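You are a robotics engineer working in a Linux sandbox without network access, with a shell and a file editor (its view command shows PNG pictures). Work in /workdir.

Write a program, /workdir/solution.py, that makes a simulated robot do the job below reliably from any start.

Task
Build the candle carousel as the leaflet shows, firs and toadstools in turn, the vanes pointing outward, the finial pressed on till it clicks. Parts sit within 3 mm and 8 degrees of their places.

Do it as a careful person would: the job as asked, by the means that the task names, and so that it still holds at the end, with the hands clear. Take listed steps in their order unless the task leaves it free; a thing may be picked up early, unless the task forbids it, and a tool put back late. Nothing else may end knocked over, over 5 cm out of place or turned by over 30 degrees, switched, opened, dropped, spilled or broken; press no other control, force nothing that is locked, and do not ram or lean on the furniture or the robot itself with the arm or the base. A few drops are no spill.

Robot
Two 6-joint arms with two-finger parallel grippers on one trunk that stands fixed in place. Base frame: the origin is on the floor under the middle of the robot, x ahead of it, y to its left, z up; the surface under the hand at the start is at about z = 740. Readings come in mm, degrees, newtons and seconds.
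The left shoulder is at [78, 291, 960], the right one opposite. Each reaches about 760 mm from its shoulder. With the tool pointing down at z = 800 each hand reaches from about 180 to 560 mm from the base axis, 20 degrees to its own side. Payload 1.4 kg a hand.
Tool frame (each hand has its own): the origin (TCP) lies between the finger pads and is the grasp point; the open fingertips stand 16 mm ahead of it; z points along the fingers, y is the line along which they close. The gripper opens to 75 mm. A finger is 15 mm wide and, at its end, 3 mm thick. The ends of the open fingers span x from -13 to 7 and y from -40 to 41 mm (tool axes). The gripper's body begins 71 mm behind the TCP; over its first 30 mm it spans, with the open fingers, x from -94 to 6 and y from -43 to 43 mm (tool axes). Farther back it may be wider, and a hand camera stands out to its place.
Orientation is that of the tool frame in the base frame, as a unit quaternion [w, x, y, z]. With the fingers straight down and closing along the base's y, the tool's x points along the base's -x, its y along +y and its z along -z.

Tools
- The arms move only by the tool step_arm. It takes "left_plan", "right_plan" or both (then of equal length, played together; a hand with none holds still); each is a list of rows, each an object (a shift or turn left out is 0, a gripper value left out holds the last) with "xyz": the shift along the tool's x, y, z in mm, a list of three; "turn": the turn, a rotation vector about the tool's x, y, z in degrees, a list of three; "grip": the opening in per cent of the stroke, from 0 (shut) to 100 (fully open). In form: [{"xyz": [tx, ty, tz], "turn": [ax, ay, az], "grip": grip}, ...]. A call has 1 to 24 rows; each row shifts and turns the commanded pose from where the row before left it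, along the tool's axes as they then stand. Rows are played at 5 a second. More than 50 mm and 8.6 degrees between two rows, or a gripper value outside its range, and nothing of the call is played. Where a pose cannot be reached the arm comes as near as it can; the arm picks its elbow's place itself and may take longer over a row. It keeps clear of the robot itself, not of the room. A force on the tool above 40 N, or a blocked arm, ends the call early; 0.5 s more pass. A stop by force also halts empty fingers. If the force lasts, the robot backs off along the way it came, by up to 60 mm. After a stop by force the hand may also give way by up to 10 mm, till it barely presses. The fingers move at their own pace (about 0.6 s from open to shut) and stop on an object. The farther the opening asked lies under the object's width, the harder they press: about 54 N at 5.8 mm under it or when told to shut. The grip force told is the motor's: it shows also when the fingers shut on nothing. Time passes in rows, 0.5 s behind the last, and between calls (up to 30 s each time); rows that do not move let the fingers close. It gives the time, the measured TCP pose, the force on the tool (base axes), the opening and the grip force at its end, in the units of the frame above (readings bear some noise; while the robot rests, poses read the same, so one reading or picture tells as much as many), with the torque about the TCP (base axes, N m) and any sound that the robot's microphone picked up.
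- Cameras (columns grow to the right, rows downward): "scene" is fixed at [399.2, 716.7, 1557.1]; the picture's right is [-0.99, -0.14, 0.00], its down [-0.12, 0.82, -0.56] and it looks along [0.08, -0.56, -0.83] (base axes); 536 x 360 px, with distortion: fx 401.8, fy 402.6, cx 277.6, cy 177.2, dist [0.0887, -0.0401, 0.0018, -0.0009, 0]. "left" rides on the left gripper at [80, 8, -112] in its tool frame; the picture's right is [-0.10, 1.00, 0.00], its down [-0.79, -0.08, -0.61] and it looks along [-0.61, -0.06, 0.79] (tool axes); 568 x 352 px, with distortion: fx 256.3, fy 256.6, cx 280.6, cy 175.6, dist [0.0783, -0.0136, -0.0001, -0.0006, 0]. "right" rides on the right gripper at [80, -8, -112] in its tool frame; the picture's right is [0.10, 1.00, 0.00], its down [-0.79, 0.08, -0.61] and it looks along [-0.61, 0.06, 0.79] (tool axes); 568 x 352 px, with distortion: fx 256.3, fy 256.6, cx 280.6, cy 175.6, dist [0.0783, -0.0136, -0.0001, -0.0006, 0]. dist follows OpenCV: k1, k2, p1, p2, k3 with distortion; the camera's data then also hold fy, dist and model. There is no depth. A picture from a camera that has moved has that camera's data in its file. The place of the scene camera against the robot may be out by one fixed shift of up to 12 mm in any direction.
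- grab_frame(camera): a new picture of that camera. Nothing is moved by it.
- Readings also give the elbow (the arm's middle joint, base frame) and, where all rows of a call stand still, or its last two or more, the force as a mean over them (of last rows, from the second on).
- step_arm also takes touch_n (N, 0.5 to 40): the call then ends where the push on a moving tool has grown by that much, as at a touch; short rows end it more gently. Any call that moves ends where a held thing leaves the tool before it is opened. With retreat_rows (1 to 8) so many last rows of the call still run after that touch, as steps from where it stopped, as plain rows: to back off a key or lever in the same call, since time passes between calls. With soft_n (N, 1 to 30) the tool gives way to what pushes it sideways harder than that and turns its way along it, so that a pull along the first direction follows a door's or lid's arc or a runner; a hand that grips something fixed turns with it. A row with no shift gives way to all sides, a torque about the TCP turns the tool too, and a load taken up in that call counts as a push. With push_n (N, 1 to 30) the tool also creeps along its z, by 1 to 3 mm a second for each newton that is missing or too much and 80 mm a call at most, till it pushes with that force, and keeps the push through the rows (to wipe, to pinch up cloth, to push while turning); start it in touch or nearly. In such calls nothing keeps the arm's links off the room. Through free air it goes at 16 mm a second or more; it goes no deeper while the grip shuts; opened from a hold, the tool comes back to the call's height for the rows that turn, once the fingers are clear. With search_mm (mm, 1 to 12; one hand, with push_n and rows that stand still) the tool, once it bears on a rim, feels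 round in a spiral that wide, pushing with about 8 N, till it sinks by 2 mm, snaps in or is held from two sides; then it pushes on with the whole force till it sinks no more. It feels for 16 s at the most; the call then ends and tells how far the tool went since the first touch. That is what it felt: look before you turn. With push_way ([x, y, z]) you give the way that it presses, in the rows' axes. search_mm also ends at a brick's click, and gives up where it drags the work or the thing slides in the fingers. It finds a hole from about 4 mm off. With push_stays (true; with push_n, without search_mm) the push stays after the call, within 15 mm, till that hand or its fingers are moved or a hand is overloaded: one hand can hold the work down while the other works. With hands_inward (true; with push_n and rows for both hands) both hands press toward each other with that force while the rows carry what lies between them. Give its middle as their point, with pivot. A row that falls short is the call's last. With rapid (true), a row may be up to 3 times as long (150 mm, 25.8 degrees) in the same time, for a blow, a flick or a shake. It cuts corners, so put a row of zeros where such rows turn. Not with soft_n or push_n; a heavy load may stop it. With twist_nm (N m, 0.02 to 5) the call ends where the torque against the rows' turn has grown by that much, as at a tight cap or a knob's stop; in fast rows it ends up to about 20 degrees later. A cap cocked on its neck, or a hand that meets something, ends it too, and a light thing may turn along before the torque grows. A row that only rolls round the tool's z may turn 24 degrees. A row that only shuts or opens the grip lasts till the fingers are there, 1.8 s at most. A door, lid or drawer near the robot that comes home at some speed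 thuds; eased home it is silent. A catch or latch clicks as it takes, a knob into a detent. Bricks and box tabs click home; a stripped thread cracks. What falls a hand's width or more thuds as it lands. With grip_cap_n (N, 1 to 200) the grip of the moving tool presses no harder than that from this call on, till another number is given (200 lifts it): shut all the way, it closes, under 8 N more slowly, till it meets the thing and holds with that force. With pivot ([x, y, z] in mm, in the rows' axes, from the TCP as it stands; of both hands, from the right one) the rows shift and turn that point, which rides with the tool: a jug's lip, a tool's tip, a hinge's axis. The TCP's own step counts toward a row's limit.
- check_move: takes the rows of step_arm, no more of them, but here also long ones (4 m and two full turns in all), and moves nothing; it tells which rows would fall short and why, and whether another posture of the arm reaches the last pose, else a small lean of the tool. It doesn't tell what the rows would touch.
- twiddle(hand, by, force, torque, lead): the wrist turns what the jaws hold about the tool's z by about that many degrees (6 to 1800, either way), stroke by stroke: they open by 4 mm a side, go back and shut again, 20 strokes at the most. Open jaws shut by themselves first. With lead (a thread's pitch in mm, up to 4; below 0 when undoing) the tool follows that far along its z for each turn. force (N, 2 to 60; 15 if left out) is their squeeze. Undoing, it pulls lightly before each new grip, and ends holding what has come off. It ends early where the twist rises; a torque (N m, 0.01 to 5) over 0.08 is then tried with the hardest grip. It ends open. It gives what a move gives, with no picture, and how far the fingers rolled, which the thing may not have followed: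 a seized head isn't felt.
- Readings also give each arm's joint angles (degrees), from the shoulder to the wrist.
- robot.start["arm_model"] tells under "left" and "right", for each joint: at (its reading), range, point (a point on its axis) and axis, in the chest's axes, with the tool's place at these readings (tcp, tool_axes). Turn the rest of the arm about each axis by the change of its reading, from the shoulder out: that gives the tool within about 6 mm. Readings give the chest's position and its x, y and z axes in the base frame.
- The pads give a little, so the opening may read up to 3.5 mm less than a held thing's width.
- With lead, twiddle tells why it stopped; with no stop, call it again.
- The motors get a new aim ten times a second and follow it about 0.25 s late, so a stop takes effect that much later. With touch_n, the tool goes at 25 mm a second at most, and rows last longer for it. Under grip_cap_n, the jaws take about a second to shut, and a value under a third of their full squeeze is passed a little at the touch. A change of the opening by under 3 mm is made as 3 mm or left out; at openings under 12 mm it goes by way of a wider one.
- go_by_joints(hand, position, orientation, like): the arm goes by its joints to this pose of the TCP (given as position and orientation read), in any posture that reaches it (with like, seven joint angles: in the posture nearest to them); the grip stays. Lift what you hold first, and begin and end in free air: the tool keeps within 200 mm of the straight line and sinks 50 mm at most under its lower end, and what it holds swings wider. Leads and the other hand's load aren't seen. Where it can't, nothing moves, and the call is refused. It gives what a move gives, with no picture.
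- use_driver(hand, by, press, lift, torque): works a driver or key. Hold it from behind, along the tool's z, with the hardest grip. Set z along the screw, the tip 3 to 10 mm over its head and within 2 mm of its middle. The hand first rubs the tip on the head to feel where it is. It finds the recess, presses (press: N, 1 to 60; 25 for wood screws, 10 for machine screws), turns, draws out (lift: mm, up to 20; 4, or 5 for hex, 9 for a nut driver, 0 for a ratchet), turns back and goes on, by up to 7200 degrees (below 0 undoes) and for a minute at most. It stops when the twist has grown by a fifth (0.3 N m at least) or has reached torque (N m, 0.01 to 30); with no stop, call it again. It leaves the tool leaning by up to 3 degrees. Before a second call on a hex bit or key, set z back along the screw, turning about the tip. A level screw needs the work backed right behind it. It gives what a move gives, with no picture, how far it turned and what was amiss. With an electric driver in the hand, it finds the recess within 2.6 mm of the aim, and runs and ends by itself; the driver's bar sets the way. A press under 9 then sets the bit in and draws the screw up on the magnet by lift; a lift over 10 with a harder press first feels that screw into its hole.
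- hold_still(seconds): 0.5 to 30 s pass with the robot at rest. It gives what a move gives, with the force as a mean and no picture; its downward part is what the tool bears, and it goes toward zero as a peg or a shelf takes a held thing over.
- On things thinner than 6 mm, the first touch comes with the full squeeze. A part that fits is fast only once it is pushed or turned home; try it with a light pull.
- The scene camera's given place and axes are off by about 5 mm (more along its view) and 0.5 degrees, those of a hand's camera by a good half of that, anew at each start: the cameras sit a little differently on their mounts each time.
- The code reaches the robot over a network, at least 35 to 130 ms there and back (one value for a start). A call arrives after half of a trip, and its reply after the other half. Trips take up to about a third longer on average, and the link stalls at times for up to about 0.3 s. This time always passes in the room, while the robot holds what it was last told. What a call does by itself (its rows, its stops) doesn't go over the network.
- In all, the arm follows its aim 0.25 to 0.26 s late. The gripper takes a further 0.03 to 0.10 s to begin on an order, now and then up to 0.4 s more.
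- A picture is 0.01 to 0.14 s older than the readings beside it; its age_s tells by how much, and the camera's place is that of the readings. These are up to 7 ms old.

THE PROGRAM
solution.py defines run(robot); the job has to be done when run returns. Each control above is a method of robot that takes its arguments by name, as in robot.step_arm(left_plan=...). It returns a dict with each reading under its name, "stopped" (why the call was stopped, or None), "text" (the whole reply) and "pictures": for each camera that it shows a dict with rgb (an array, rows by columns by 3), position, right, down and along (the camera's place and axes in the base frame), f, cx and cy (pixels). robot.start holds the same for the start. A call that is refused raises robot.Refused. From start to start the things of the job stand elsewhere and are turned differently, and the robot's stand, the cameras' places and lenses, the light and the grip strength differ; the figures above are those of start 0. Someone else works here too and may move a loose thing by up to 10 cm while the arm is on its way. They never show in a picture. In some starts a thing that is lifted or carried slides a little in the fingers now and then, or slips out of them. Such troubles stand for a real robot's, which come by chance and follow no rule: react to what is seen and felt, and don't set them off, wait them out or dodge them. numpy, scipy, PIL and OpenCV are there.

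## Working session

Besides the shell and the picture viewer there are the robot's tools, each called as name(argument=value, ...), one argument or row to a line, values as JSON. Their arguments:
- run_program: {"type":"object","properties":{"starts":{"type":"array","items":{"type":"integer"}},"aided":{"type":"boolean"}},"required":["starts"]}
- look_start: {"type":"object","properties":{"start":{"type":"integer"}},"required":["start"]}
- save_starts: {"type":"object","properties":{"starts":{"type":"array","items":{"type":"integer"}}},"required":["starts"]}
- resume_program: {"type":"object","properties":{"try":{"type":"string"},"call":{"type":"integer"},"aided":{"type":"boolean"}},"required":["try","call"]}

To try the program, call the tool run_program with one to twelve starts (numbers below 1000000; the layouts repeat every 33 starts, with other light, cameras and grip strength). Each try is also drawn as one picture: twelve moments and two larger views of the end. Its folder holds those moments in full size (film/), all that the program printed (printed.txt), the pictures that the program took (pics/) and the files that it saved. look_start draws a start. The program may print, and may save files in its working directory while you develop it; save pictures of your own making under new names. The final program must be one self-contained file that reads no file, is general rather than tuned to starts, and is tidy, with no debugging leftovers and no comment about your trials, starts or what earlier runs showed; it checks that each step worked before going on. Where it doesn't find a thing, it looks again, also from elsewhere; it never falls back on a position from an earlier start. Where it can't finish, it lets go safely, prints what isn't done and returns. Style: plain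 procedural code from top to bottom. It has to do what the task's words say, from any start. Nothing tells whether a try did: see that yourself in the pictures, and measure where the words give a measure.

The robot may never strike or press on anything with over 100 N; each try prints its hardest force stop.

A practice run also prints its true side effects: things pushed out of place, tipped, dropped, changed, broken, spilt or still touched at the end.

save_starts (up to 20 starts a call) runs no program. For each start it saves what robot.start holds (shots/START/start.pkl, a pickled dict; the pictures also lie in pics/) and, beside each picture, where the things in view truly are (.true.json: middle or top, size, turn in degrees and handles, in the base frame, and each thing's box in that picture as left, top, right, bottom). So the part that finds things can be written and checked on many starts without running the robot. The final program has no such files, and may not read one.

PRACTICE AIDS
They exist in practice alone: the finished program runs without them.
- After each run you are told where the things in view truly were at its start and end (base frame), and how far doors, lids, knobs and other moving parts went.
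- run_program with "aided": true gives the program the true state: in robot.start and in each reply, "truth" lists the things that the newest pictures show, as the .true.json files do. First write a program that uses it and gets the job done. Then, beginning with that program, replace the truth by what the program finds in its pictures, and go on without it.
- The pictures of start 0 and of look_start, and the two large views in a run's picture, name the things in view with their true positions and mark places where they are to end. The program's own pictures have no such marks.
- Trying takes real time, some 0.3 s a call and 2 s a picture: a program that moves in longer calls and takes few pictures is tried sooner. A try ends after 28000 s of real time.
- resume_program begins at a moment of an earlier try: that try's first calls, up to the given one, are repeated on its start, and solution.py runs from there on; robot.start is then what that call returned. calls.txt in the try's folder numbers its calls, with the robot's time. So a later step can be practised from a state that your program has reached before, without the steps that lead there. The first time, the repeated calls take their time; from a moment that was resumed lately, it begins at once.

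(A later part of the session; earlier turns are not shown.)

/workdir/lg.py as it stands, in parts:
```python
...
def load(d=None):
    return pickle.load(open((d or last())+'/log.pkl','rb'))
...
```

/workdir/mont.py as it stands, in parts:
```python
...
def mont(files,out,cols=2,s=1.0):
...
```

```bash
cd /workdir; cat mk.py geo.json ds.py ba.py tr2.py
```

```text
from vis import *
import json,os
G=dict(oct=97.,oz=765.,cupr=75.,cupo=11.,cupi=7.5,cupz=775.,bo=7.,bi=3.,bz=775.,ph=68.,phd=7.,
 mx0=-212.,mx1=113.,my0=-392.,my1=400.,fx=-66.,fy=265.,fl=208.,fw=24.,fz=759.,fhd=6.5,
 tw=42.,tz=765.,thd=6.5,cl=208.,cw=28.,cz=759.,pl=96.,pw=26.,pz=760.,vy=-168.,vy2=-286.,vw=18.,vz=759.,vh=6.,kl=50.,kw=8.,kz=757.,kd=102.)
if os.path.exists('/workdir/geo.json'): G.update(json.load(open('/workdir/geo.json')))
def kit(g=G):
    g=Bag(**g); P=[]; Q=[]
    P.append(placed(prism(rect(g.mx1-g.mx0,g.my1-g.my0),740,749,MAT,step=6),((g.mx0+g.mx1)/2,(g.my0+g.my1)/2)))
    Q.append(prism(ring(g.oct/np.cos(np.pi/8),8,0,22.5),749,g.oz,WOOD,TEAL))
    for p in ring(g.cupr,4,0,45): Q+=[placed(lathe([(g.cupo,g.oz),(g.cupo,g.cupz)],GOLD),p),placed(hole(2*g.cupi,g.cupz,GOLD),p)]
    Q+=[lathe([(g.bo,g.oz),(g.bo,g.bz)],GOLD),hole(2*g.bi,g.bz,GOLD)]
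    for s in(-1,1): Q.append(placed(hole(g.phd,g.oz),(0,s*g.ph)))
    P.append(placed(prism(rect(g.fw,g.fl),749,g.fz),(g.fx,g.fy)))
    for y in(-81,-27,27,81): P.append(placed(hole(g.fhd,g.fz),(g.fx,g.fy+y)))
    P+=[placed(prism(rect(g.tw,g.tw),749,g.tz),(34,200)),placed(hole(g.thd,g.tz),(34,200))]
    P.append(placed(prism(rect(g.cw,g.cl),749,g.cz),(-166,0)))
    P.append(placed(prism(rect(g.pw,g.pl),749,g.pz),(34,325)))
    for x in(-66,0,66):
        for y in(g.vy,g.vy2): P+=[placed(prism(rect(g.vw,g.vw),749,g.vz),(x,y)),placed(mark(rect(g.vh,g.vh),g.vz,DARK,WOOD),(x,y))]
    for a in(0,90,180,270): P.append(placed(placed(prism(rect(g.kw,g.kl),749,g.kz),(g.kd,0)),(0,0),rot([0,0,a])))
    return shape(*P,*[placed(q,(g.bx,g.by)) for q in Q])
def grip_rough():
    P=[]
    for s in(-1,1):
        P.append(piece(solids=[np.array([(8,s*36,18),(-14,s*36,18),(8,s*42,18),(8,s*36,-75),(8,s*78,-60),(8,s*78,-75),(-90,s*36,-75),(-90,s*70,-75)],float)]))
    P.append(prism(rect(102,150)+[-43,0],-130,-66))
    P.append(prism(rect(40,100)+[-12,25],-130,-55))
    return shape(*P)
def coarse(v,body,scene,reach=30):
    c=contour(v,body,scene,3)
    g=v.img; gx=cv2.Sobel(g,cv2.CV_32F,1,0)/8; gy=cv2.Sobel(g,cv2.CV_32F,0,1)/8
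    ang=np.round(np.arctan2(c.nrm[:,1],c.nrm[:,0])/np.pi*8).astype(int)%8
    M=[]
    for k in range(8):
        m=np.linalg.norm(gx*np.cos(k*np.pi/8)+gy*np.sin(k*np.pi/8),axis=2)-.7*np.linalg.norm(gy*np.cos(k*np.pi/8)-gx*np.sin(k*np.pi/8),axis=2)
        m=np.maximum(m,0); M.append(cv2.GaussianBlur(m*m/(m*m+100),(0,0),2))
    M=np.array(M); X=apply(inv(world(v.cam))@world(body),c.P); best=(-1,)
    for rz in np.arange(-6,6.1,1.5):
      for rx in np.arange(-7,7.1,.6):
        Rs=rot([[rx,ry,rz] for ry in np.arange(-7,7.1,.6)])
        uv=np.round(project(v,np.einsum('kij,nj->kni',Rs,X))).astype(int); ok=(uv>=0).all(2)&(uv<v.size).all(2); uv=np.clip(uv,0,v.size-1)
        s=(M[ang,uv[...,1],uv[...,0]]*ok).mean(1); k=s.argmax()
        if s[k]>best[0]: best=(s[k],Rs[k])
    v.cam.T=v.cam.T@frame((0,0,0),best[1].T); return best[0]
for k,v in dict(bx=0.,by=0.,
 pr=2.75,ta=8.,tb=7.,tc=6.5,td=25.,te=12.4,tf=28.,tg=11.,th=8.3,ti=4.5,tj=40.,
 fa=8.,fb=5.5,fc=15.,fd=12.5,fe=7.,ff=30.,fg=10.5,fh=4.5,fi=41.,fj=8.,fk=54.,
 ca=6.6,cb=57.,cc=2.,cd=63.,
 ha=11.,hb=37.,hc=23.,hd=6.3,he=4.5,hf=39.,hg=2.5,hh=48.,hr=28.,hw=6.4,
 ua=26.,ub=48.,uc=35.,ud=8.3,ue=6.6,uf=81.,ug=84.,uh=2.75,ui=150.,ur=33.,uw=6.2,
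 pa=14.,pb=8.4,pc=24.,pd=6.,pe=30.,pf=7.7,pg=7.3,pg2=7.2,ph2=5.8,pi=95.,pj=8.,pk=101.,pm=110.,pn=2.75,po=120.,
 ba=162.,bb=18.,bc=9.,bd=68.,be=7.,bf=8.,
 va=5.5,vb=13.,vc=12.,vd=26.,ve=19.5,vt=25.,vth=2.5,v1=5.,v2=24.,v3=11.,v4=67.,v5=18.,v6=73.5,v7=11.,v8=75.,vs=57.,vr=7.6,vx=12.,
 ball=11.,
 gx=7.,gz=16.,g0=-4.,g1=-29.,g2=-50.,g3=-70.,go0=2.5,go1=9.5,go2=18.,go3=25.,gi0=0.,gi1=1.5,gi2=2.8,gi3=3.9,gz1=-12.,gz3=-55.).items(): G.setdefault(k,v)
def toad(g=G):
    g=Bag(**g); return shape(lathe([(g.pr-.7,0),(g.pr,1),(g.pr,g.ta),(g.tb,g.ta),(g.tc,g.td),(g.te,g.td),(g.te,g.tf),(g.tg,32),(g.th,36),(g.ti,g.tj-1.2),(.5,g.tj)],[ANY]*3+[WHITE]*2+[RED]*7))
def fir(g=G):
    g=Bag(**g); return shape(lathe([(g.pr-.7,0),(g.pr,1),(g.pr,g.fa),(g.fb,g.fa),(g.fb,g.fc),(g.fd,g.fc),(g.fe,g.ff),(g.fg,g.ff),(g.fh,g.fi),(g.fj,g.fi),(.4,g.fk)],[ANY]*5+[GREEN]*7))
def candle(g=G):
    g=Bag(**g); return shape(lathe([(g.ca-1,0),(g.ca,1.5),(g.ca,g.cb),(g.cc,g.cd)],RED))
def hub(g=G):
    g=Bag(**g); P=[lathe([(7,0),(7,g.ha),(g.hb,g.ha),(g.hb,g.hc),(g.hd,g.hc),(g.he,g.hf),(g.hg,g.hf),(g.hg,g.hh-1),(g.hg-.7,g.hh)],[WOOD,WOOD,RED,RED]+[WOOD]*6)]
    for a in range(0,360,60): P.append(placed(placed(mark(rect(g.hw,g.hw),g.hc,DARK,WOOD),(g.hr,0)),(0,0),rot([0,0,a])))
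    return shape(*P)
def turntable(g=G):
    g=Bag(**g); P=[lathe([(2,0),(g.uh,1),(g.uh,16),(7,16),(7,g.ua),(g.ub,g.ua),(g.ub,g.uc),(g.ud,g.uc),(g.ue,g.uc+6),(g.ue,g.uf),(g.uh+1.5,g.ug),(g.uh,g.ug),(g.uh,g.ui-2),(1.5,g.ui)],[GOLD]*3+[WOOD]*2+[RED,RED,WHITE]+[WOOD]*4+[GOLD]*3)]
    for p in ring(g.ur,4): P.append(placed(hole(g.uw,g.uc,WHITE),p))
    return shape(*P)
def pillar(g=G):
    g=Bag(**g); return shape(lathe([(2.5,0),(3.3,1),(3.3,g.pa),(g.pb,g.pa),(g.pb,g.pc),(g.pd,g.pe),(g.pg,45),(g.pf,60),(g.pg2,77),(g.ph2,g.pi),(g.pj,g.pk),(g.pj,g.pm),(g.pn,g.pm),(g.pn,g.po-1),(g.pn-.7,g.po)],WOOD))
def beam(g=G):
    g=Bag(**g); a,b=g.ba/2,g.bb/2; o=[(a-3,-b),(a,3-b),(a,b-3),(a-3,b)]; P=[prism(np.r_[o,-np.array(o)],0,g.bc,RED)]
    for x,d in((-g.bd,g.be),(0,g.bf),(g.bd,g.be)): P+=[placed(hole(d,g.bc,RED),(x,0)),placed(hole(d,0,RED,-1),(x,0))]
    return shape(*P)
def vane(g=G):
    g=Bag(**g); o=np.array([(g.vx/2,-g.v1),(g.v2,-g.v3),(g.v4,-g.v5),(g.v6,-g.v7)]); o=np.r_[o,[(g.v8,0)],o[::-1]*[1,-1]]
    star=ring(g.vr,10,0,90)*np.tile([1,.42],5)[:,None]+[g.vs,0,0]; R=rot([g.vt,0,0])
    return shape(prism(rect(g.va,g.va),0,g.vb,step=1),prism(rect(g.vx,g.vc),g.vb,g.vd,step=1),placed(prism(o,-g.vth/2,g.vth/2,WOOD,ANY),(0,0,g.ve),R),
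      placed(mark(star,g.vth/2,RED,WOOD),(0,0,g.ve),R))
def ball(g=G):
    a=np.radians(np.arange(-80,81,10)); return shape(lathe(np.c_[g['ball']*np.cos(a),g['ball']*np.sin(a)],GOLD))
def finger(g=G,side=1):
    g=Bag(**g); S=[]
    for z,far,i,o in((g.gz3,g.g3,g.gi3,g.go3),(-36,g.g2,g.gi2,g.go2),(g.gz1,g.g1,g.gi1,g.go1),(g.gz,g.g0,g.gi0,g.go0)):
        S.append([(far,side*i,z),(g.gx,side*i,z),(g.gx,side*o,z),(far,side*(i+2.5),z)][::side])
    return shape(loft(S,DARK))
{"oct": 95.28255702401339, "oz": 766.6938373759966, "cupr": 76.14539327660944, "cupo": 10.348578597507121, "cupi": 6.939692396424826, "cupz": 778.720775600698, "bo": 7.819998902115156, "bi": 2.709545249968563, "bz": 778.5965757052974, "ph": 68.1482828901384, "phd": 7.607034956053999, "mx0": -215.94354442164104, "mx1": 112.96532945480182, "my0": -399.6292866435866, "my1": 399.6197456348832, "fx": -66, "fy": 265, "fl": 210.00596690727798, "fw": 24.259656280659613, "fz": 758.8942218892952, "fhd": 6.125011655573792, "tw": 40.09651282357629, "tz": 769.308255699358, "thd": 6.3, "cl": 200.30692117452963, "cw": 28.037343553383042, "cz": 758.9862801254814, "pl": 90.03185710575451, "pw": 26.352020344145924, "pz": 762.8428681201335, "vy": -165.30071725930506, "vy2": -285.3072935241622, "vw": 20.05562634323096, "vz": 762.9170188573822, "vh": 6.091163661417142, "kl": 50.40833607514955, "kw": 11.453164156224839, "kz": 753.7131264372887, "kd": 100.84832099405368, "bx": -2.6700876372644013, "by": -0.1337545225967876, "pr": 2.6558666179770674, "ta": 7.345458189821237, "tb": 6.9661919267792625, "tc": 6.911690815796518, "td": 27.520589756643762, "te": 12.396977156807088, "tf": 30.211370524702765, "tg": 11.374380543895287, "th": 9.317100577503144, "ti": 5.346104290046855, "tj": 39.96675722454313, "fa": 7.495950198611202, "fb":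 5.830103826920942, "fc": 18.1233813382057, "fd": 12.20400577287877, "fe": 6.886925924394839, "ff": 30.16142020579887, "fg": 10.182015111018828, "fh": 5.023904013092405, "fi": 41.25365322395603, "fj": 7.744170732492506, "fk": 54.4368011111409, "ca": 6.92896521379061, "cb": 55.95787063741451, "cc": 1.0830195979079444, "cd": 64.02110455161817, "ha": 11.882031855999143, "hb": 36.99899945107704, "hc": 23.987653915195924, "hd": 6.986116531589272, "he": 5.011573048922651, "hf": 39.99361314186336, "hg": 2.620025060991383, "hh": 48.11854448332172, "hr": 28.03875332313686, "hw": 6.160196347737273, "ua": 25.883798452025186, "ub": 47.98569834437844, "uc": 33.804311722251114, "ud": 8.826229449544881, "ue": 6.941116720989673, "uf": 80.24052644243883, "ug": 85.08110743506552, "uh": 2.8650584672752792, "ui": 149.80816569744266, "ur": 32.94121294363551, "uw": 5.5913619649621875, "pa": 13.029591251046842, "pb": 8.458821776609375, "pc": 24.567437659027743, "pd": 5.642208809834193, "pe": 31.074508283977774, "pf": 7.5528753760988, "pg": 7.286312418471664, "pg2": 7.309835205165122, "ph2": 5.51958425136513, "pi": 92.16176589572939, "pj": 7.943477405407178, "pk": 98.21189398358847, "pm": 107.7200121872339, "pn": 2.880561808948039, "po": 119.7428930393524, "ba": 161.91562818993347, "bb": 18.050557908961107, "bc": 8.841051683207006, "bd": 67.91970096271675, "be": 6.250102246464473, "bf": 7.204419529370175, "va": 5.5, "vb": 13.484271639952645, "vc": 11.515041253982801, "vd": 26.907889088450304, "ve": 20.794387334512123, "vt": 24.92840090007651, "vth": 0.1532091525622596, "v1": 4.319517693360283, "v2": 24.191236246242394, "v3": 11.134200111754494, "v4": 66.02594959652833, "v5": 18.084587451623104, "v6": 73.09470461763941, "v7": 11.058855032030554, "v8": 75.10232387541862, "vs": 56.035616033796764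, "vr": 8.587538243131867, "vx": 11.587470789260802, "ball": 11.0, "gx": 7.835416493032847, "gz": 13.63800401970241, "g0": -4.572790874174931, "g1": -29.392754320023528, "g2": -51.32127399368776, "g3": -78.81660125390493, "go0": 2.1519127261564535, "go1": 6.818294944624068, "go2": 16.49570042330597, "go3": 24.327423341367645, "gi0": -0.4515190956164535, "gi1": 0.734842635108435, "gi2": 2.6849126052087304, "gi3": 1.8788010283299121, "gz1": -12.851048760958683, "gz3": -55.45147168869994}from mk import *; from lg import *; from ba import *; import kin,time
np.set_printoptions(precision=2,suppress=True,linewidth=170)
CAL=pickle.load(open('cal27.pkl','rb')); st=pickle.load(open('shots/27/start.pkl','rb')); ARM={h:kin.Arm(st,h) for h in CAL}; gr=grip_rough()
def views(d):
    V=[]
    for l in load(d):
        h=l[0]; p=l[2]['pictures'][h]; A=ARM[h]; dq,Bs,M=CAL[h]
        q,_=A.ik(*kin.pose(l[1],h),np.array(l[1][h+'_joint angles'])[kin.JI])
        v=make_view(p,node(Bs@frame(*A.fk(q+dq))@M)); v.h=h; v.pred=v.cam.T.copy(); v.q=q; v.gap=l[1][h+'_finger_gap']; v.r=l[1]
        b=node(inv(M),v.cam,gr); b.grow=2; v.blockers=[b]; V.append(v)
    return V
def ortho(v,T,x0,x1,y0,y1,s=8,grid=10,gain=1.3):
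    xs,ys=np.meshgrid(np.arange(x0,x1,1/s),np.arange(y1,y0,-1/s))
    uv=project(v,apply(inv(world(v.cam))@T,np.stack([xs,ys,0*xs],-1)))
    im=cv2.remap(cv2.cvtColor(v.rgb,cv2.COLOR_RGB2BGR),uv.astype(np.float32),None,cv2.INTER_CUBIC); im=np.clip(im*gain,0,255).astype(np.uint8)
    for x in range(int(np.ceil(x0/grid))*grid,int(x1),grid):
        for y in range(int(np.ceil(y0/grid))*grid,int(y1),grid):
            cv2.drawMarker(im,(int((x-x0)*s),int((y1-y)*s)),(255,255,0),0,5)
            if x==int(np.ceil(x0/grid))*grid: cv2.putText(im,str(y),(1,int((y1-y)*s)-3),0,.35,(0,255,255))
        cv2.putText(im,str(x),(int((x-x0)*s),im.shape[0]-3),0,.35,(0,255,255))
    return im
def facing(v,p):
    d=np.array(p,float)-world(v.cam)[:3,3]; d[2]=0; d=unit(d); return frame(p,np.c_[np.cross(d,[0,0,1]),[0,0,1],-d])
def row(ims,out='v/a.png'):
    h=max(i.shape[0] for i in ims); im=np.hstack([np.pad(i,((h-i.shape[0],0),(0,4),(0,0))) for i in ims])
    if out: cv2.imwrite(out,im)
    return im
from vis import *
import vis,json
def adjust(pairs,frees,scene,builders,G,names,stages=(3,2,1.5,1,1),prior=3.,reset=True):
    """builders: list of (fn, [nodes]); refines G[names] together with the free nodes."""
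    for sg in stages:
        D={}
        for fn,nodes in builders:
            vis.COUNTS.update(list=[],i=0); s0=fn(G); d={}
            for n in names:
                g=dict(G); g[n]+=.01; vis.COUNTS['i']=0
                dd=(fn(g).edges[:,:3]-s0.edges[:,:3])/.01
                if abs(dd).max()>1e-6: d[n]=dd
            vis.COUNTS['list']=None
            for nd in nodes: nd.shape=s0; D[id(nd)]=d
        for it in range(1):
            r=fit(pairs,frees,scene,stages=(sg,),spacing=1.5)
            n=6*len(frees); m=len(names); H=np.zeros((n+m,n+m)); g=np.zeros(n+m); H[:n,:n]=r.H
            for c in r.work:
                Js=np.zeros((len(c.r),m)); R=world(c.body)[:3,:3]
                for k,nm in enumerate(names):
                    if nm in D.get(id(c.body),{}): Js[:,k]=(D[id(c.body)][nm][c.idx]@R.T*c.dir).sum(1)
                w=(c.w/(1.5*max(1,sg*.65*.7))**2)[:,None]
                H[n:,n:]+=(Js*w).T@Js; H[:n,n:]+=(c.J*w).T@Js; g[n:]+=(Js*w).T@c.r
            H[n:,:n]=H[:n,n:].T; H[n:,n:]+=np.eye(m)/prior**2
            d=np.linalg.solve(H,g)
            for k,nm in enumerate(names): G[nm]=float(G[nm]+d[n+k])
            for k in sorted(range(len(frees)),key=lambda k:-len(lineage(frees[k].node))): nudge(frees[k].node,frees[k].pivot,d[6*k:6*k+6])
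    for fn,nodes in builders:
        s=fn(G)
        for nd in nodes: nd.shape=s
    sd=np.sqrt(np.diag(np.linalg.inv(H))[n:])
    print(' '.join(f'{nm}={G[nm]:.2f}'+(f'(±{s:.1f})' if s>.15 else '') for nm,s in zip(names,sd)))
    print('match',np.mean(np.concatenate([c.match for c in r.work])).round(3),'rms',np.sqrt(sum((c.w*c.r**2).sum() for c in r.work)/sum(c.w.sum() for c in r.work)).round(3))
    return r
import json,glob,sys,pickle
for s in range(33):
    T={}
    for c in ['scene','left','right']:
        d=json.load(open(f'shots/{s}/pics/000_{c}.true.json'))
        for t in d['things']:
            T[(t['name'],tuple(t['centre']))]=t
    c=[t for t in T.values() if t['name']=='small candle']
    cx=c[0]['centre'][0]; cy=max(t['centre'][1] for t in c)
    o=f'{s:2d} c({cx:.0f},{cy:.0f}) '
    for k in sorted(T):
        t=T[k]
        if t['name'] in('small candle','turned pillar'): continue
        o+=f"{t['name'].split()[0 if 'figure' in t['name'] else 1][:3]}({t['centre'][0]:.0f},{t['centre'][1]:.0f}"+(f",t{t['tilt']}" if t['tilt']>3 else '')+') '
    print(o)
```

View /workdir/start0/pics/000_scene.png

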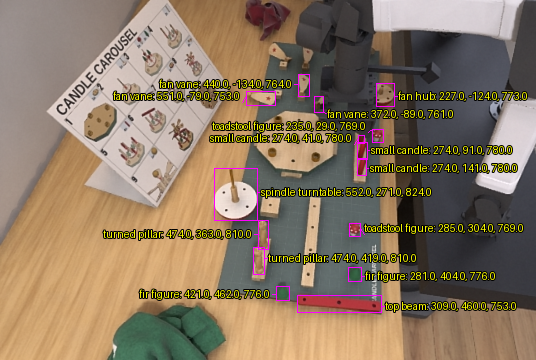

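```bash
cd /workdir; python3 tr2.py; cat lg.py mont.py crop.py cal27.py solution.py
```

```text
 0 c(274,141) hub(227,-124) van(372,-89,t27) van(440,-134) van(551,-79) fir(281,404) fir(421,462) tur(552,271) toa(235,29) toa(285,304) bea(309,460) 
 1 c(374,91) hub(305,-150,t28) van(474,-184) van(540,-184) van(663,-152,t31) fir(439,227) fir(532,383) tur(640,201) toa(343,240) toa(445,295) bea(389,281) 
 2 c(224,241) hub(227,14) van(324,-34) van(390,-34) van(456,-34) fir(295,536) fir(350,458) tur(476,369) toa(197,517) toa(277,463) bea(264,577,t33) 
 3 c(324,241) hub(314,-11) van(424,-34) van(490,-34) van(590,20,t42) fir(305,381) fir(424,512) tur(607,421) toa(475,480) toa(597,507) bea(306,493) 
 4 c(374,91) hub(325,-146) van(474,-184) van(540,-184) van(633,-165,t22) fir(415,471,t99) fir(581,439) tur(628,204) toa(339,143) toa(433,315) bea(389,281) 
 5 c(424,91) hub(381,-165) van(524,-184) van(590,-184) van(664,-144,t30) fir(492,247) fir(538,410) tur(624,216) toa(377,113) toa(582,326) bea(439,281) 
 6 c(374,91) hub(347,-176) van(493,-199,t71) van(540,-184) van(606,-184) fir(475,423) fir(507,320) tur(624,221) toa(316,320) toa(438,288,t75) bea(367,330) 
 7 c(274,241) hub(251,16) van(374,-34) van(467,6,t71) van(552,-30,t28) fir(336,506) fir(410,485) tur(474,366) toa(331,443) toa(562,436) bea(289,431) 
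 8 c(374,241) hub(372,11) van(474,-34) van(540,-34) van(645,23,t44) fir(371,385) fir(523,508) tur(574,366) toa(350,292) toa(427,420) bea(365,520) 
 9 c(324,191) hub(334,-74) van(286,32,t71) van(424,-84) van(548,-105,t71) fir(443,394) fir(459,465) tur(583,312) toa(296,308) toa(373,402) bea(339,381) 
10 c(374,241) hub(341,-7) van(478,1,t25) van(540,-34) van(674,-65,t72) fir(370,399) fir(462,601) tur(612,354) toa(326,236) toa(474,458) bea(396,546) 
11 c(324,141) hub(310,-92) van(421,-141,t33) van(490,-134) van(647,-78,t155) fir(379,299) fir(384,446) tur(614,258) toa(301,270) toa(470,326) bea(339,331) 
12 c(374,91) hub(297,-178,t39) van(450,-170,t71) van(540,-184) van(606,-184) fir(350,294) fir(474,398) tur(611,205) toa(340,353) toa(421,501,t75) bea(389,281) 
13 c(274,141) hub(284,-140) van(374,-134) van(440,-134) van(527,-88,t90) fir(336,367) fir(479,465) tur(520,273) toa(234,205) toa(443,517) bea(289,331) 
14 c(324,141) hub(294,-133) van(424,-134) van(493,-151,t71) van(556,-134) fir(351,519,t99) fir(398,441) tur(659,408,t29) toa(290,322) toa(460,303) bea(339,331) 
15 c(274,141) hub(268,-99) van(207,23,t109) van(440,-134) van(561,-91,t44) fir(467,517) fir(513,479) tur(499,246) toa(214,298) toa(267,391) bea(317,308) 
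16 c(374,41) hub(355,-205) van(335,-74,t71) van(480,-251,t71) van(669,-235,t106) fir(374,345) fir(431,311) tur(574,166) toa(523,241) toa(664,218) bea(367,251) 
17 c(324,91) hub(254,-168,t28) van(435,-178,t37) van(490,-184) van(582,-146,t70) fir(471,405) fir(486,297) tur(524,216) toa(278,129) toa(352,433) bea(368,243) 
18 c(374,141) hub(376,-98) van(474,-134) van(540,-134) van(662,-129,t71) fir(533,486) fir(534,273) tur(644,261) toa(370,418) toa(440,262) bea(360,303) 
19 c(274,191) hub(250,-20) van(374,-84) van(440,-84) van(570,-55,t68) fir(408,386) fir(417,555) tur(535,323) toa(244,312) toa(331,434) bea(289,381) 
20 c(324,141) hub(308,-126) van(421,-100,t26) van(490,-134) van(556,-134) fir(377,361,t99) fir(440,463) tur(642,225,t29) toa(284,85) toa(476,361) bea(301,284) 
21 c(374,41) hub(398,-239) van(474,-234) van(540,-234) van(672,-233,t70) fir(430,214) fir(450,331) tur(574,166) toa(325,-11) toa(443,262) bea(363,332) 
22 c(274,191) hub(292,-53) van(374,-84) van(446,-51,t26) van(558,-68,t36) fir(262,359) fir(504,525) tur(544,322) toa(280,403) toa(535,416) bea(279,489) 
23 c(374,141) hub(372,-143) van(474,-134) van(540,-134) van(665,-82,t70) fir(436,404) fir(527,304) tur(641,264) toa(340,320) toa(437,277) bea(389,331) 
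24 c(424,141) hub(384,-115) van(524,-134) van(601,-85,t9) van(691,-132,t32) fir(403,420) fir(482,409) tur(679,267) toa(388,284) toa(568,292) bea(444,356) 
25 c(324,91) hub(298,-165) van(490,-184) van(556,-184) van(619,-147,t71) fir(392,431) fir(399,255) tur(576,204) toa(282,135) toa(488,310) bea(300,367) 
26 c(374,191) hub(384,-74) van(474,-84) van(531,-39,t72) van(606,-84) fir(411,380) fir(485,496) tur(636,387,t20) toa(341,392) toa(417,461) bea(366,340) 
27 c(274,141) hub(257,-123) van(374,-134) van(440,-134) van(599,-99,t155) fir(413,379) fir(523,453) tur(474,266) toa(234,-15) toa(328,385) bea(289,331) 
28 c(374,141) hub(345,-97) van(458,-149,t71) van(540,-134) van(664,-98,t44) fir(523,362) fir(615,475) tur(658,341) toa(332,254) toa(505,315) bea(387,401) 
29 c(324,41) hub(313,-211) van(424,-234) van(490,-234) van(607,-236,t82) fir(456,339) fir(467,250) tur(550,146) toa(283,86) toa(395,198) bea(325,324) 
30 c(324,191) hub(334,-74) van(424,-84) van(490,-84) van(565,-12,t71) fir(424,354) fir(541,537) tur(567,302) toa(283,354) toa(390,424) bea(339,381) 
31 c(363,116) hub(382,-131) van(518,-132) van(582,-119) van(649,-120,t50) fir(402,467,t122) fir(443,310) tur(658,291) toa(339,42) toa(439,377) bea(346,275) 
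32 c(424,91) hub(397,-162) van(509,-162,t28) van(590,-184) van(681,-188,t37) fir(526,398) fir(661,290) tur(687,380,t20) toa(354,86,t76) toa(483,258) bea(412,232) 
import pickle,glob,cv2,numpy as np,sys
from mont import mont
def last(): return sorted(glob.glob('runs/*_start*'),key=lambda s:int(s.split('/')[1].split('_')[0]))[-1]
def load(d=None):
    return pickle.load(open((d or last())+'/log.pkl','rb'))
def im(l): return cv2.cvtColor(l[2]['pictures'][l[0]]['rgb'],cv2.COLOR_RGB2BGR)
if __name__=='__main__':
    L=load(); a=sys.argv
    idx=eval(a[3]) if len(a)>3 else range(len(L))
    ims=[]
    for i in idx:
        x=im(L[i]); x=x[::-1,::-1].copy() if L[i][0]!='scene' else x
        cv2.putText(x,str(i),(4,14),0,.5,(0,255,255)); ims.append(x)
    mont(ims,'v/a.png',int(a[1]),float(a[2]))
import sys, cv2, numpy as np
def mont(files,out,cols=2,s=1.0):
    ims=[cv2.imread(f) if isinstance(f,str) else f for f in files]
    ims=[cv2.resize(i,None,fx=s,fy=s,interpolation=cv2.INTER_CUBIC) for i in ims]
    h=max(i.shape[0] for i in ims); w=max(i.shape[1] for i in ims)
    rows=(len(ims)+cols-1)//cols
    M=np.zeros((rows*h,cols*w,3),np.uint8)
    for k,i in enumerate(ims):
        M[k//cols*h:k//cols*h+i.shape[0],k%cols*w:k%cols*w+i.shape[1]]=i
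    cv2.imwrite(out,M)
if __name__=='__main__':
    mont(sys.argv[4:],sys.argv[1],int(sys.argv[2]),float(sys.argv[3]))
from lg import *
def crops(spec,out='v/a.png',cols=4,size=420,d=None,L=None):
    L=L or load(d); ims=[]
    for i,x,y,r in spec:
        a=im(L[i]); a=a[::-1,::-1] if L[i][0]!='scene' else a
        a=cv2.copyMakeBorder(a,200,200,200,200,cv2.BORDER_CONSTANT)
        c=cv2.resize(a[200+y-r:200+y+r,200+x-r:200+x+r],(size,size),interpolation=cv2.INTER_CUBIC)
        ims.append(c)
    mont(ims,out,cols,1)
from mk import *; from lg import *; import kin
from scipy.optimize import least_squares
L=load('runs/007_start27'); C=pickle.load(open('cams27b.pkl','rb')); st=pickle.load(open('shots/27/start.pkl','rb')); out={}
for h in('left','right'):
    A=kin.Arm(st,h); D=[]
    for i,(l,c) in enumerate(zip(L,C)):
        if l[0]!=h or i==21: continue
        p,R=kin.pose(l[1],h); q,_=A.ik(p,R,np.array(l[1][h+'_joint angles'])[kin.JI])
        c=c.copy(); o=np.array([440,66,749]); c[:3,3]=o+(c[:3,3]-o)/1.009
        D.append((q,c)); M=inv(frame(p,R))@cam_pose(l[2]['pictures'][h])
    def res(x):
        o=[]
        for q,c in D:
            T=frame(x[6:9],rot(x[9:12]*.1))@frame(*A.fk(q+x[:6]))@M@frame(x[12:15],rot(x[15:18]*.1))
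            o.append(np.r_[T[:3,3]-c[:3,3],3*rotvec(T[:3,:3]@c[:3,:3].T)])
        return np.r_[np.ravel(o),x*.15]
    x=least_squares(res,np.zeros(18)).x; out[h]=(x[:6],frame(x[6:9],rot(x[9:12]*.1)),M@frame(x[12:15],rot(x[15:18]*.1)))
pickle.dump(out,open('cal27.pkl','wb'))
import sys; sys.path.insert(0,'/workdir')
from ex import *
import ex,vis
ex.print=lambda *a,**k:None
CAL=pickle.load(open('/workdir/cal27.pkl','rb'))
def run(robot):
    E=Ex(robot); B=np.array([440,66,0.])
    def go(h,p,R,pic=True,tag=None):
        d,Bs,M=CAL[h]; T=vis.inv(Bs)@vis.frame(p,R); A=E.arm[h]
        q,e=A.ik(T[:3,3],T[:3,:3])
        if e>.5: print('unreach',tag); return
        E.go(h,*A.fk(q-d),pic)
        if E.r['stopped']: print(tag,E.r['stopped'])
        if pic: E.log[-1]+=(tag,)
    def look(h,t,yaw,pitch,off,tag):
        R=ori(yaw,pitch); p=np.array(t,float)-R@off
        cur=E.cmd[h]; E.go(h,[*cur[0][:2],max(cur[0][2],930)],cur[1],False)
        go(h,[*p[:2],935],R,False); go(h,p,R,True,tag)
    h='left'
    go('right',[280,-300,960],ori(),False)
    for t,tag in(((328,385,769),'toad'),((413,379,776),'fir')):
        for yaw,pit,off in((0,35,(5,0,25)),(30,38,(0,0,25)),(-30,30,(5,0,25)),(0,0,(20,0,45))): look(h,t,yaw,pit,off,tag)
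    for yaw,pit,off in((0,30,(10,0,60)),(35,30,(10,0,60)),(-30,40,(10,0,60))): look(h,(474,266,800),yaw,pit,off,'tt')
    for yaw,pit,off in((0,40,(20,0,55)),(35,40,(20,0,55)),(-30,40,(20,0,55))): look(h,(474,363,840),yaw,pit,off,'pillar')
    look(h,(474,266,880),0,45,(10,0,30),'tt')
    for yaw,pit,off in((0,0,(35,0,50)),(-50,20,(20,0,60)),(45,20,(20,0,60))): look(h,(289,331,755),yaw,pit,off,'beam')
    for yaw,pit,off in((-50,25,(10,0,45)),(-75,25,(10,0,45))): look(h,(274,141,790),yaw,pit,off,'candle')
    go(h,[280,330,960],ori(),False)
    h='right'
    for yaw,pit,off in((70,25,(5,0,45)),(40,0,(20,0,55)),(90,30,(5,0,45))): look(h,(257,-123,775),yaw,pit,off,'hub')
    for yaw,pit,off in((0,0,(20,0,35)),(0,35,(5,0,30)),(60,30,(5,0,30)),(-40,20,(5,0,30))): look(h,(440,-125,765),yaw,pit,off,'vane')
    for yaw,pit,off in((0,20,(10,0,35)),(30,35,(5,0,35)),(0,40,(5,0,35))): look(h,(590,-95,752),yaw,pit,off,'vane155')
    for yaw,pit,off in((0,0,(20,0,50)),(0,35,(5,0,45)),(40,30,(5,0,45)),(-40,30,(5,0,45))): look(h,(400,-290,760),yaw,pit,off,'finial')
    go(h,[280,-300,960],ori(),False)
    for g in(100,60,30,0):
        E.grip(h,g); robot.hold_still(seconds=1); E.grip(h,g); go(h,[400,-100,860],ori(),True,'own%d'%g)
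    for g in(100,0):
        E.grip('right',g);E.grip('right',g)
        for ry,rp,lp,lR in((0,0,[380,110,930],ori(-80,50)),(60,10,[400,130,930],ori(-80,50)),(-50,10,[380,130,930],ori(-80,50)),(0,50,[380,130,900],ori(-80,55))):
            go('left',[330,250,950],ori(-40,30),False)
            go('right',[380,-40,940],ori(ry,rp),True,'self%d'%g); go('left',lp,lR,True,'other%d'%g)
    E.save()
```

```bash
cd /workdir; python3 -c "
import pickle,numpy as np,kin
np.set_printoptions(precision=3,suppress=True,linewidth=170)
for s in (0,27,5):
  st=pickle.load(open(f'shots/{s}/start.pkl','rb'))
  print(st['chest position'],st['chest axes'])
  for h in('left','right'):
    A=kin.Arm(st,h)
    if s==0: print(st['arm_model'][h].keys(), A.q0, A.rng.T)
    p,R,P,Ax=A.fk(np.array([0,0,90,0,90,0.]),True)
    print(s,h,p,R.ravel()); 
    if s==0 or h=='left': print(np.c_[P,Ax])
"

```

```text
[-0.0, -0.0, 959.9] [[1.0, 0.0004, 0.0], [-0.0004, 1.0, 0.0], [0.0, 0.0, 1.0]]
dict_keys(['at', 'range', 'point', 'axis', 'slides', 'tcp', 'tool_axes']) [27.13  8.69 97.39 73.52 90.19 27.07] [[-148.  -88.    2.  -88.    2. -118.]
 [ 173.  118.  175.   88.  178.  118.]]
0 left [ 565.386  299.965 1239.887] [ 0.  0.  1. -0.  1. -0. -1. -0.  0.]
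[[  60.     300.     919.       0.       0.      -1.   ]
 [  79.991  300.018  959.9     -0.       1.       0.   ]
 [  79.993  300.008 1223.931   -0.       1.      -0.   ]
 [ 325.019  299.944 1283.946   -0.       1.      -0.   ]
 [ 398.996  299.982 1323.413   -0.      -0.       1.   ]
 [ 434.321  299.971 1283.897   -1.       0.      -0.   ]]
dict_keys(['at', 'range', 'point', 'axis', 'slides', 'tcp', 'tool_axes']) [33.79 20.32 82.82 76.95 90.47 33.56] [[-148.  -88.    2.  -88.    2. -118.]
 [ 173.  118.  175.   88.  178.  118.]]
0 right [ 565.243 -299.94  1239.981] [ 0. -0.  1.  0.  1.  0. -1.  0.  0.]
[[  60.    -300.     919.       0.       0.       1.   ]
 [  79.969 -300.007  959.9     -0.       1.       0.   ]
 [  79.973 -300.009 1223.933   -0.       1.       0.   ]
 [ 324.978 -299.978 1283.9     -0.       1.      -0.   ]
 [ 398.916 -300.016 1323.455    0.       0.      -1.   ]
 [ 434.278 -299.927 1283.905    1.       0.       0.   ]]
[-0.0, 0.1, 959.9] [[1.0, 0.0, 0.0], [0.0, 1.0, 0.0], [0.0, 0.0, 1.0]]
27 left [ 565.373  300.143 1239.857] [-0. -0.  1.  0.  1.  0. -1.  0. -0.]
[[  60.     300.1    919.       0.       0.      -1.   ]
 [  80.032  300.119  959.9     -0.       1.       0.   ]
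 [  80.045  300.086 1223.855   -0.       1.      -0.   ]
 [ 325.028  300.143 1283.912   -0.       1.       0.   ]
 [ 399.037  300.163 1323.397   -0.      -0.       1.   ]
 [ 434.339  300.123 1283.887   -1.      -0.       0.   ]]
27 right [ 565.258 -299.904 1239.847] [-0.  0.  1. -0.  1. -0. -1. -0. -0.]
[-0.0, 0.0, 960.0] [[1.0, 0.0, 0.0], [0.0, 1.0, 0.0], [0.0, 0.0, 1.0]]
5 left [ 565.276  299.991 1239.963] [-0. -0.  1.  0.  1.  0. -1.  0. -0.]
[[  60.     300.     919.1      0.       0.      -1.   ]
 [  80.014  300.013  960.      -0.       1.       0.   ]
 [  79.936  299.982 1223.977   -0.       1.      -0.   ]
 [ 325.002  300.024 1283.986   -0.       1.       0.   ]
 [ 398.982  300.07  1323.456    0.       0.       1.   ]
 [ 434.303  299.999 1283.954   -1.      -0.      -0.   ]]
5 right [ 565.269 -299.953 1240.015] [ 0.  0.  1.  0.  1. -0. -1.  0.  0.]
```

```bash
cd /workdir; python3 -c "
import cv2
from mont import mont
mont([cv2.imread(f'shots/{s}/pics/000_{c}.png')[::-1,::-1].copy() for s in (2,5,16,31) for c in ('left','right')],'v/a.png',2,1)
"; cat shots/5/pics/000_right.true.json | head -c 900
```

```text
{"time_s": 0.0, "things": [{"name": "spindle turntable", "centre": [624.0, 216.0, 824.0], "size": [96.0, 96.0, 150.0], "yaw": -90.0, "tilt": 0, "foot_top_z": [749.0, 899.0], "box": [460, 234, 550, 327]}, {"name": "fir figure", "centre": [538.0, 410.0, 776.0], "size": [25.0, 25.0, 54.0], "yaw": 173.0, "tilt": 0, "foot_top_z": [749.0, 803.0]}, {"name": "toadstool figure", "centre": [582.0, 326.0, 769.0], "size": [25.0, 25.0, 40.0], "yaw": -17.0, "tilt": 0, "foot_top_z": [749.0, 789.0], "box": [554, 231, 580, 252]}, {"name": "fir figure", "centre": [492.0, 247.0, 776.0], "size": [25.0, 25.0, 54.0], "yaw": 46.0, "tilt": 0, "foot_top_z": [749.0, 803.0], "box": [548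, 189, 580, 215]}, {"name": "toadstool figure", "centre": [377.0, 113.0, 769.0], "size": [25.0, 25.0, 40.0], "yaw": 171.0, "tilt": 0, "foot_top_z": [749.0, 789.0], "box": [513, 111, 548, 135]}, {"name": "turned pillar", "centre": [6
```

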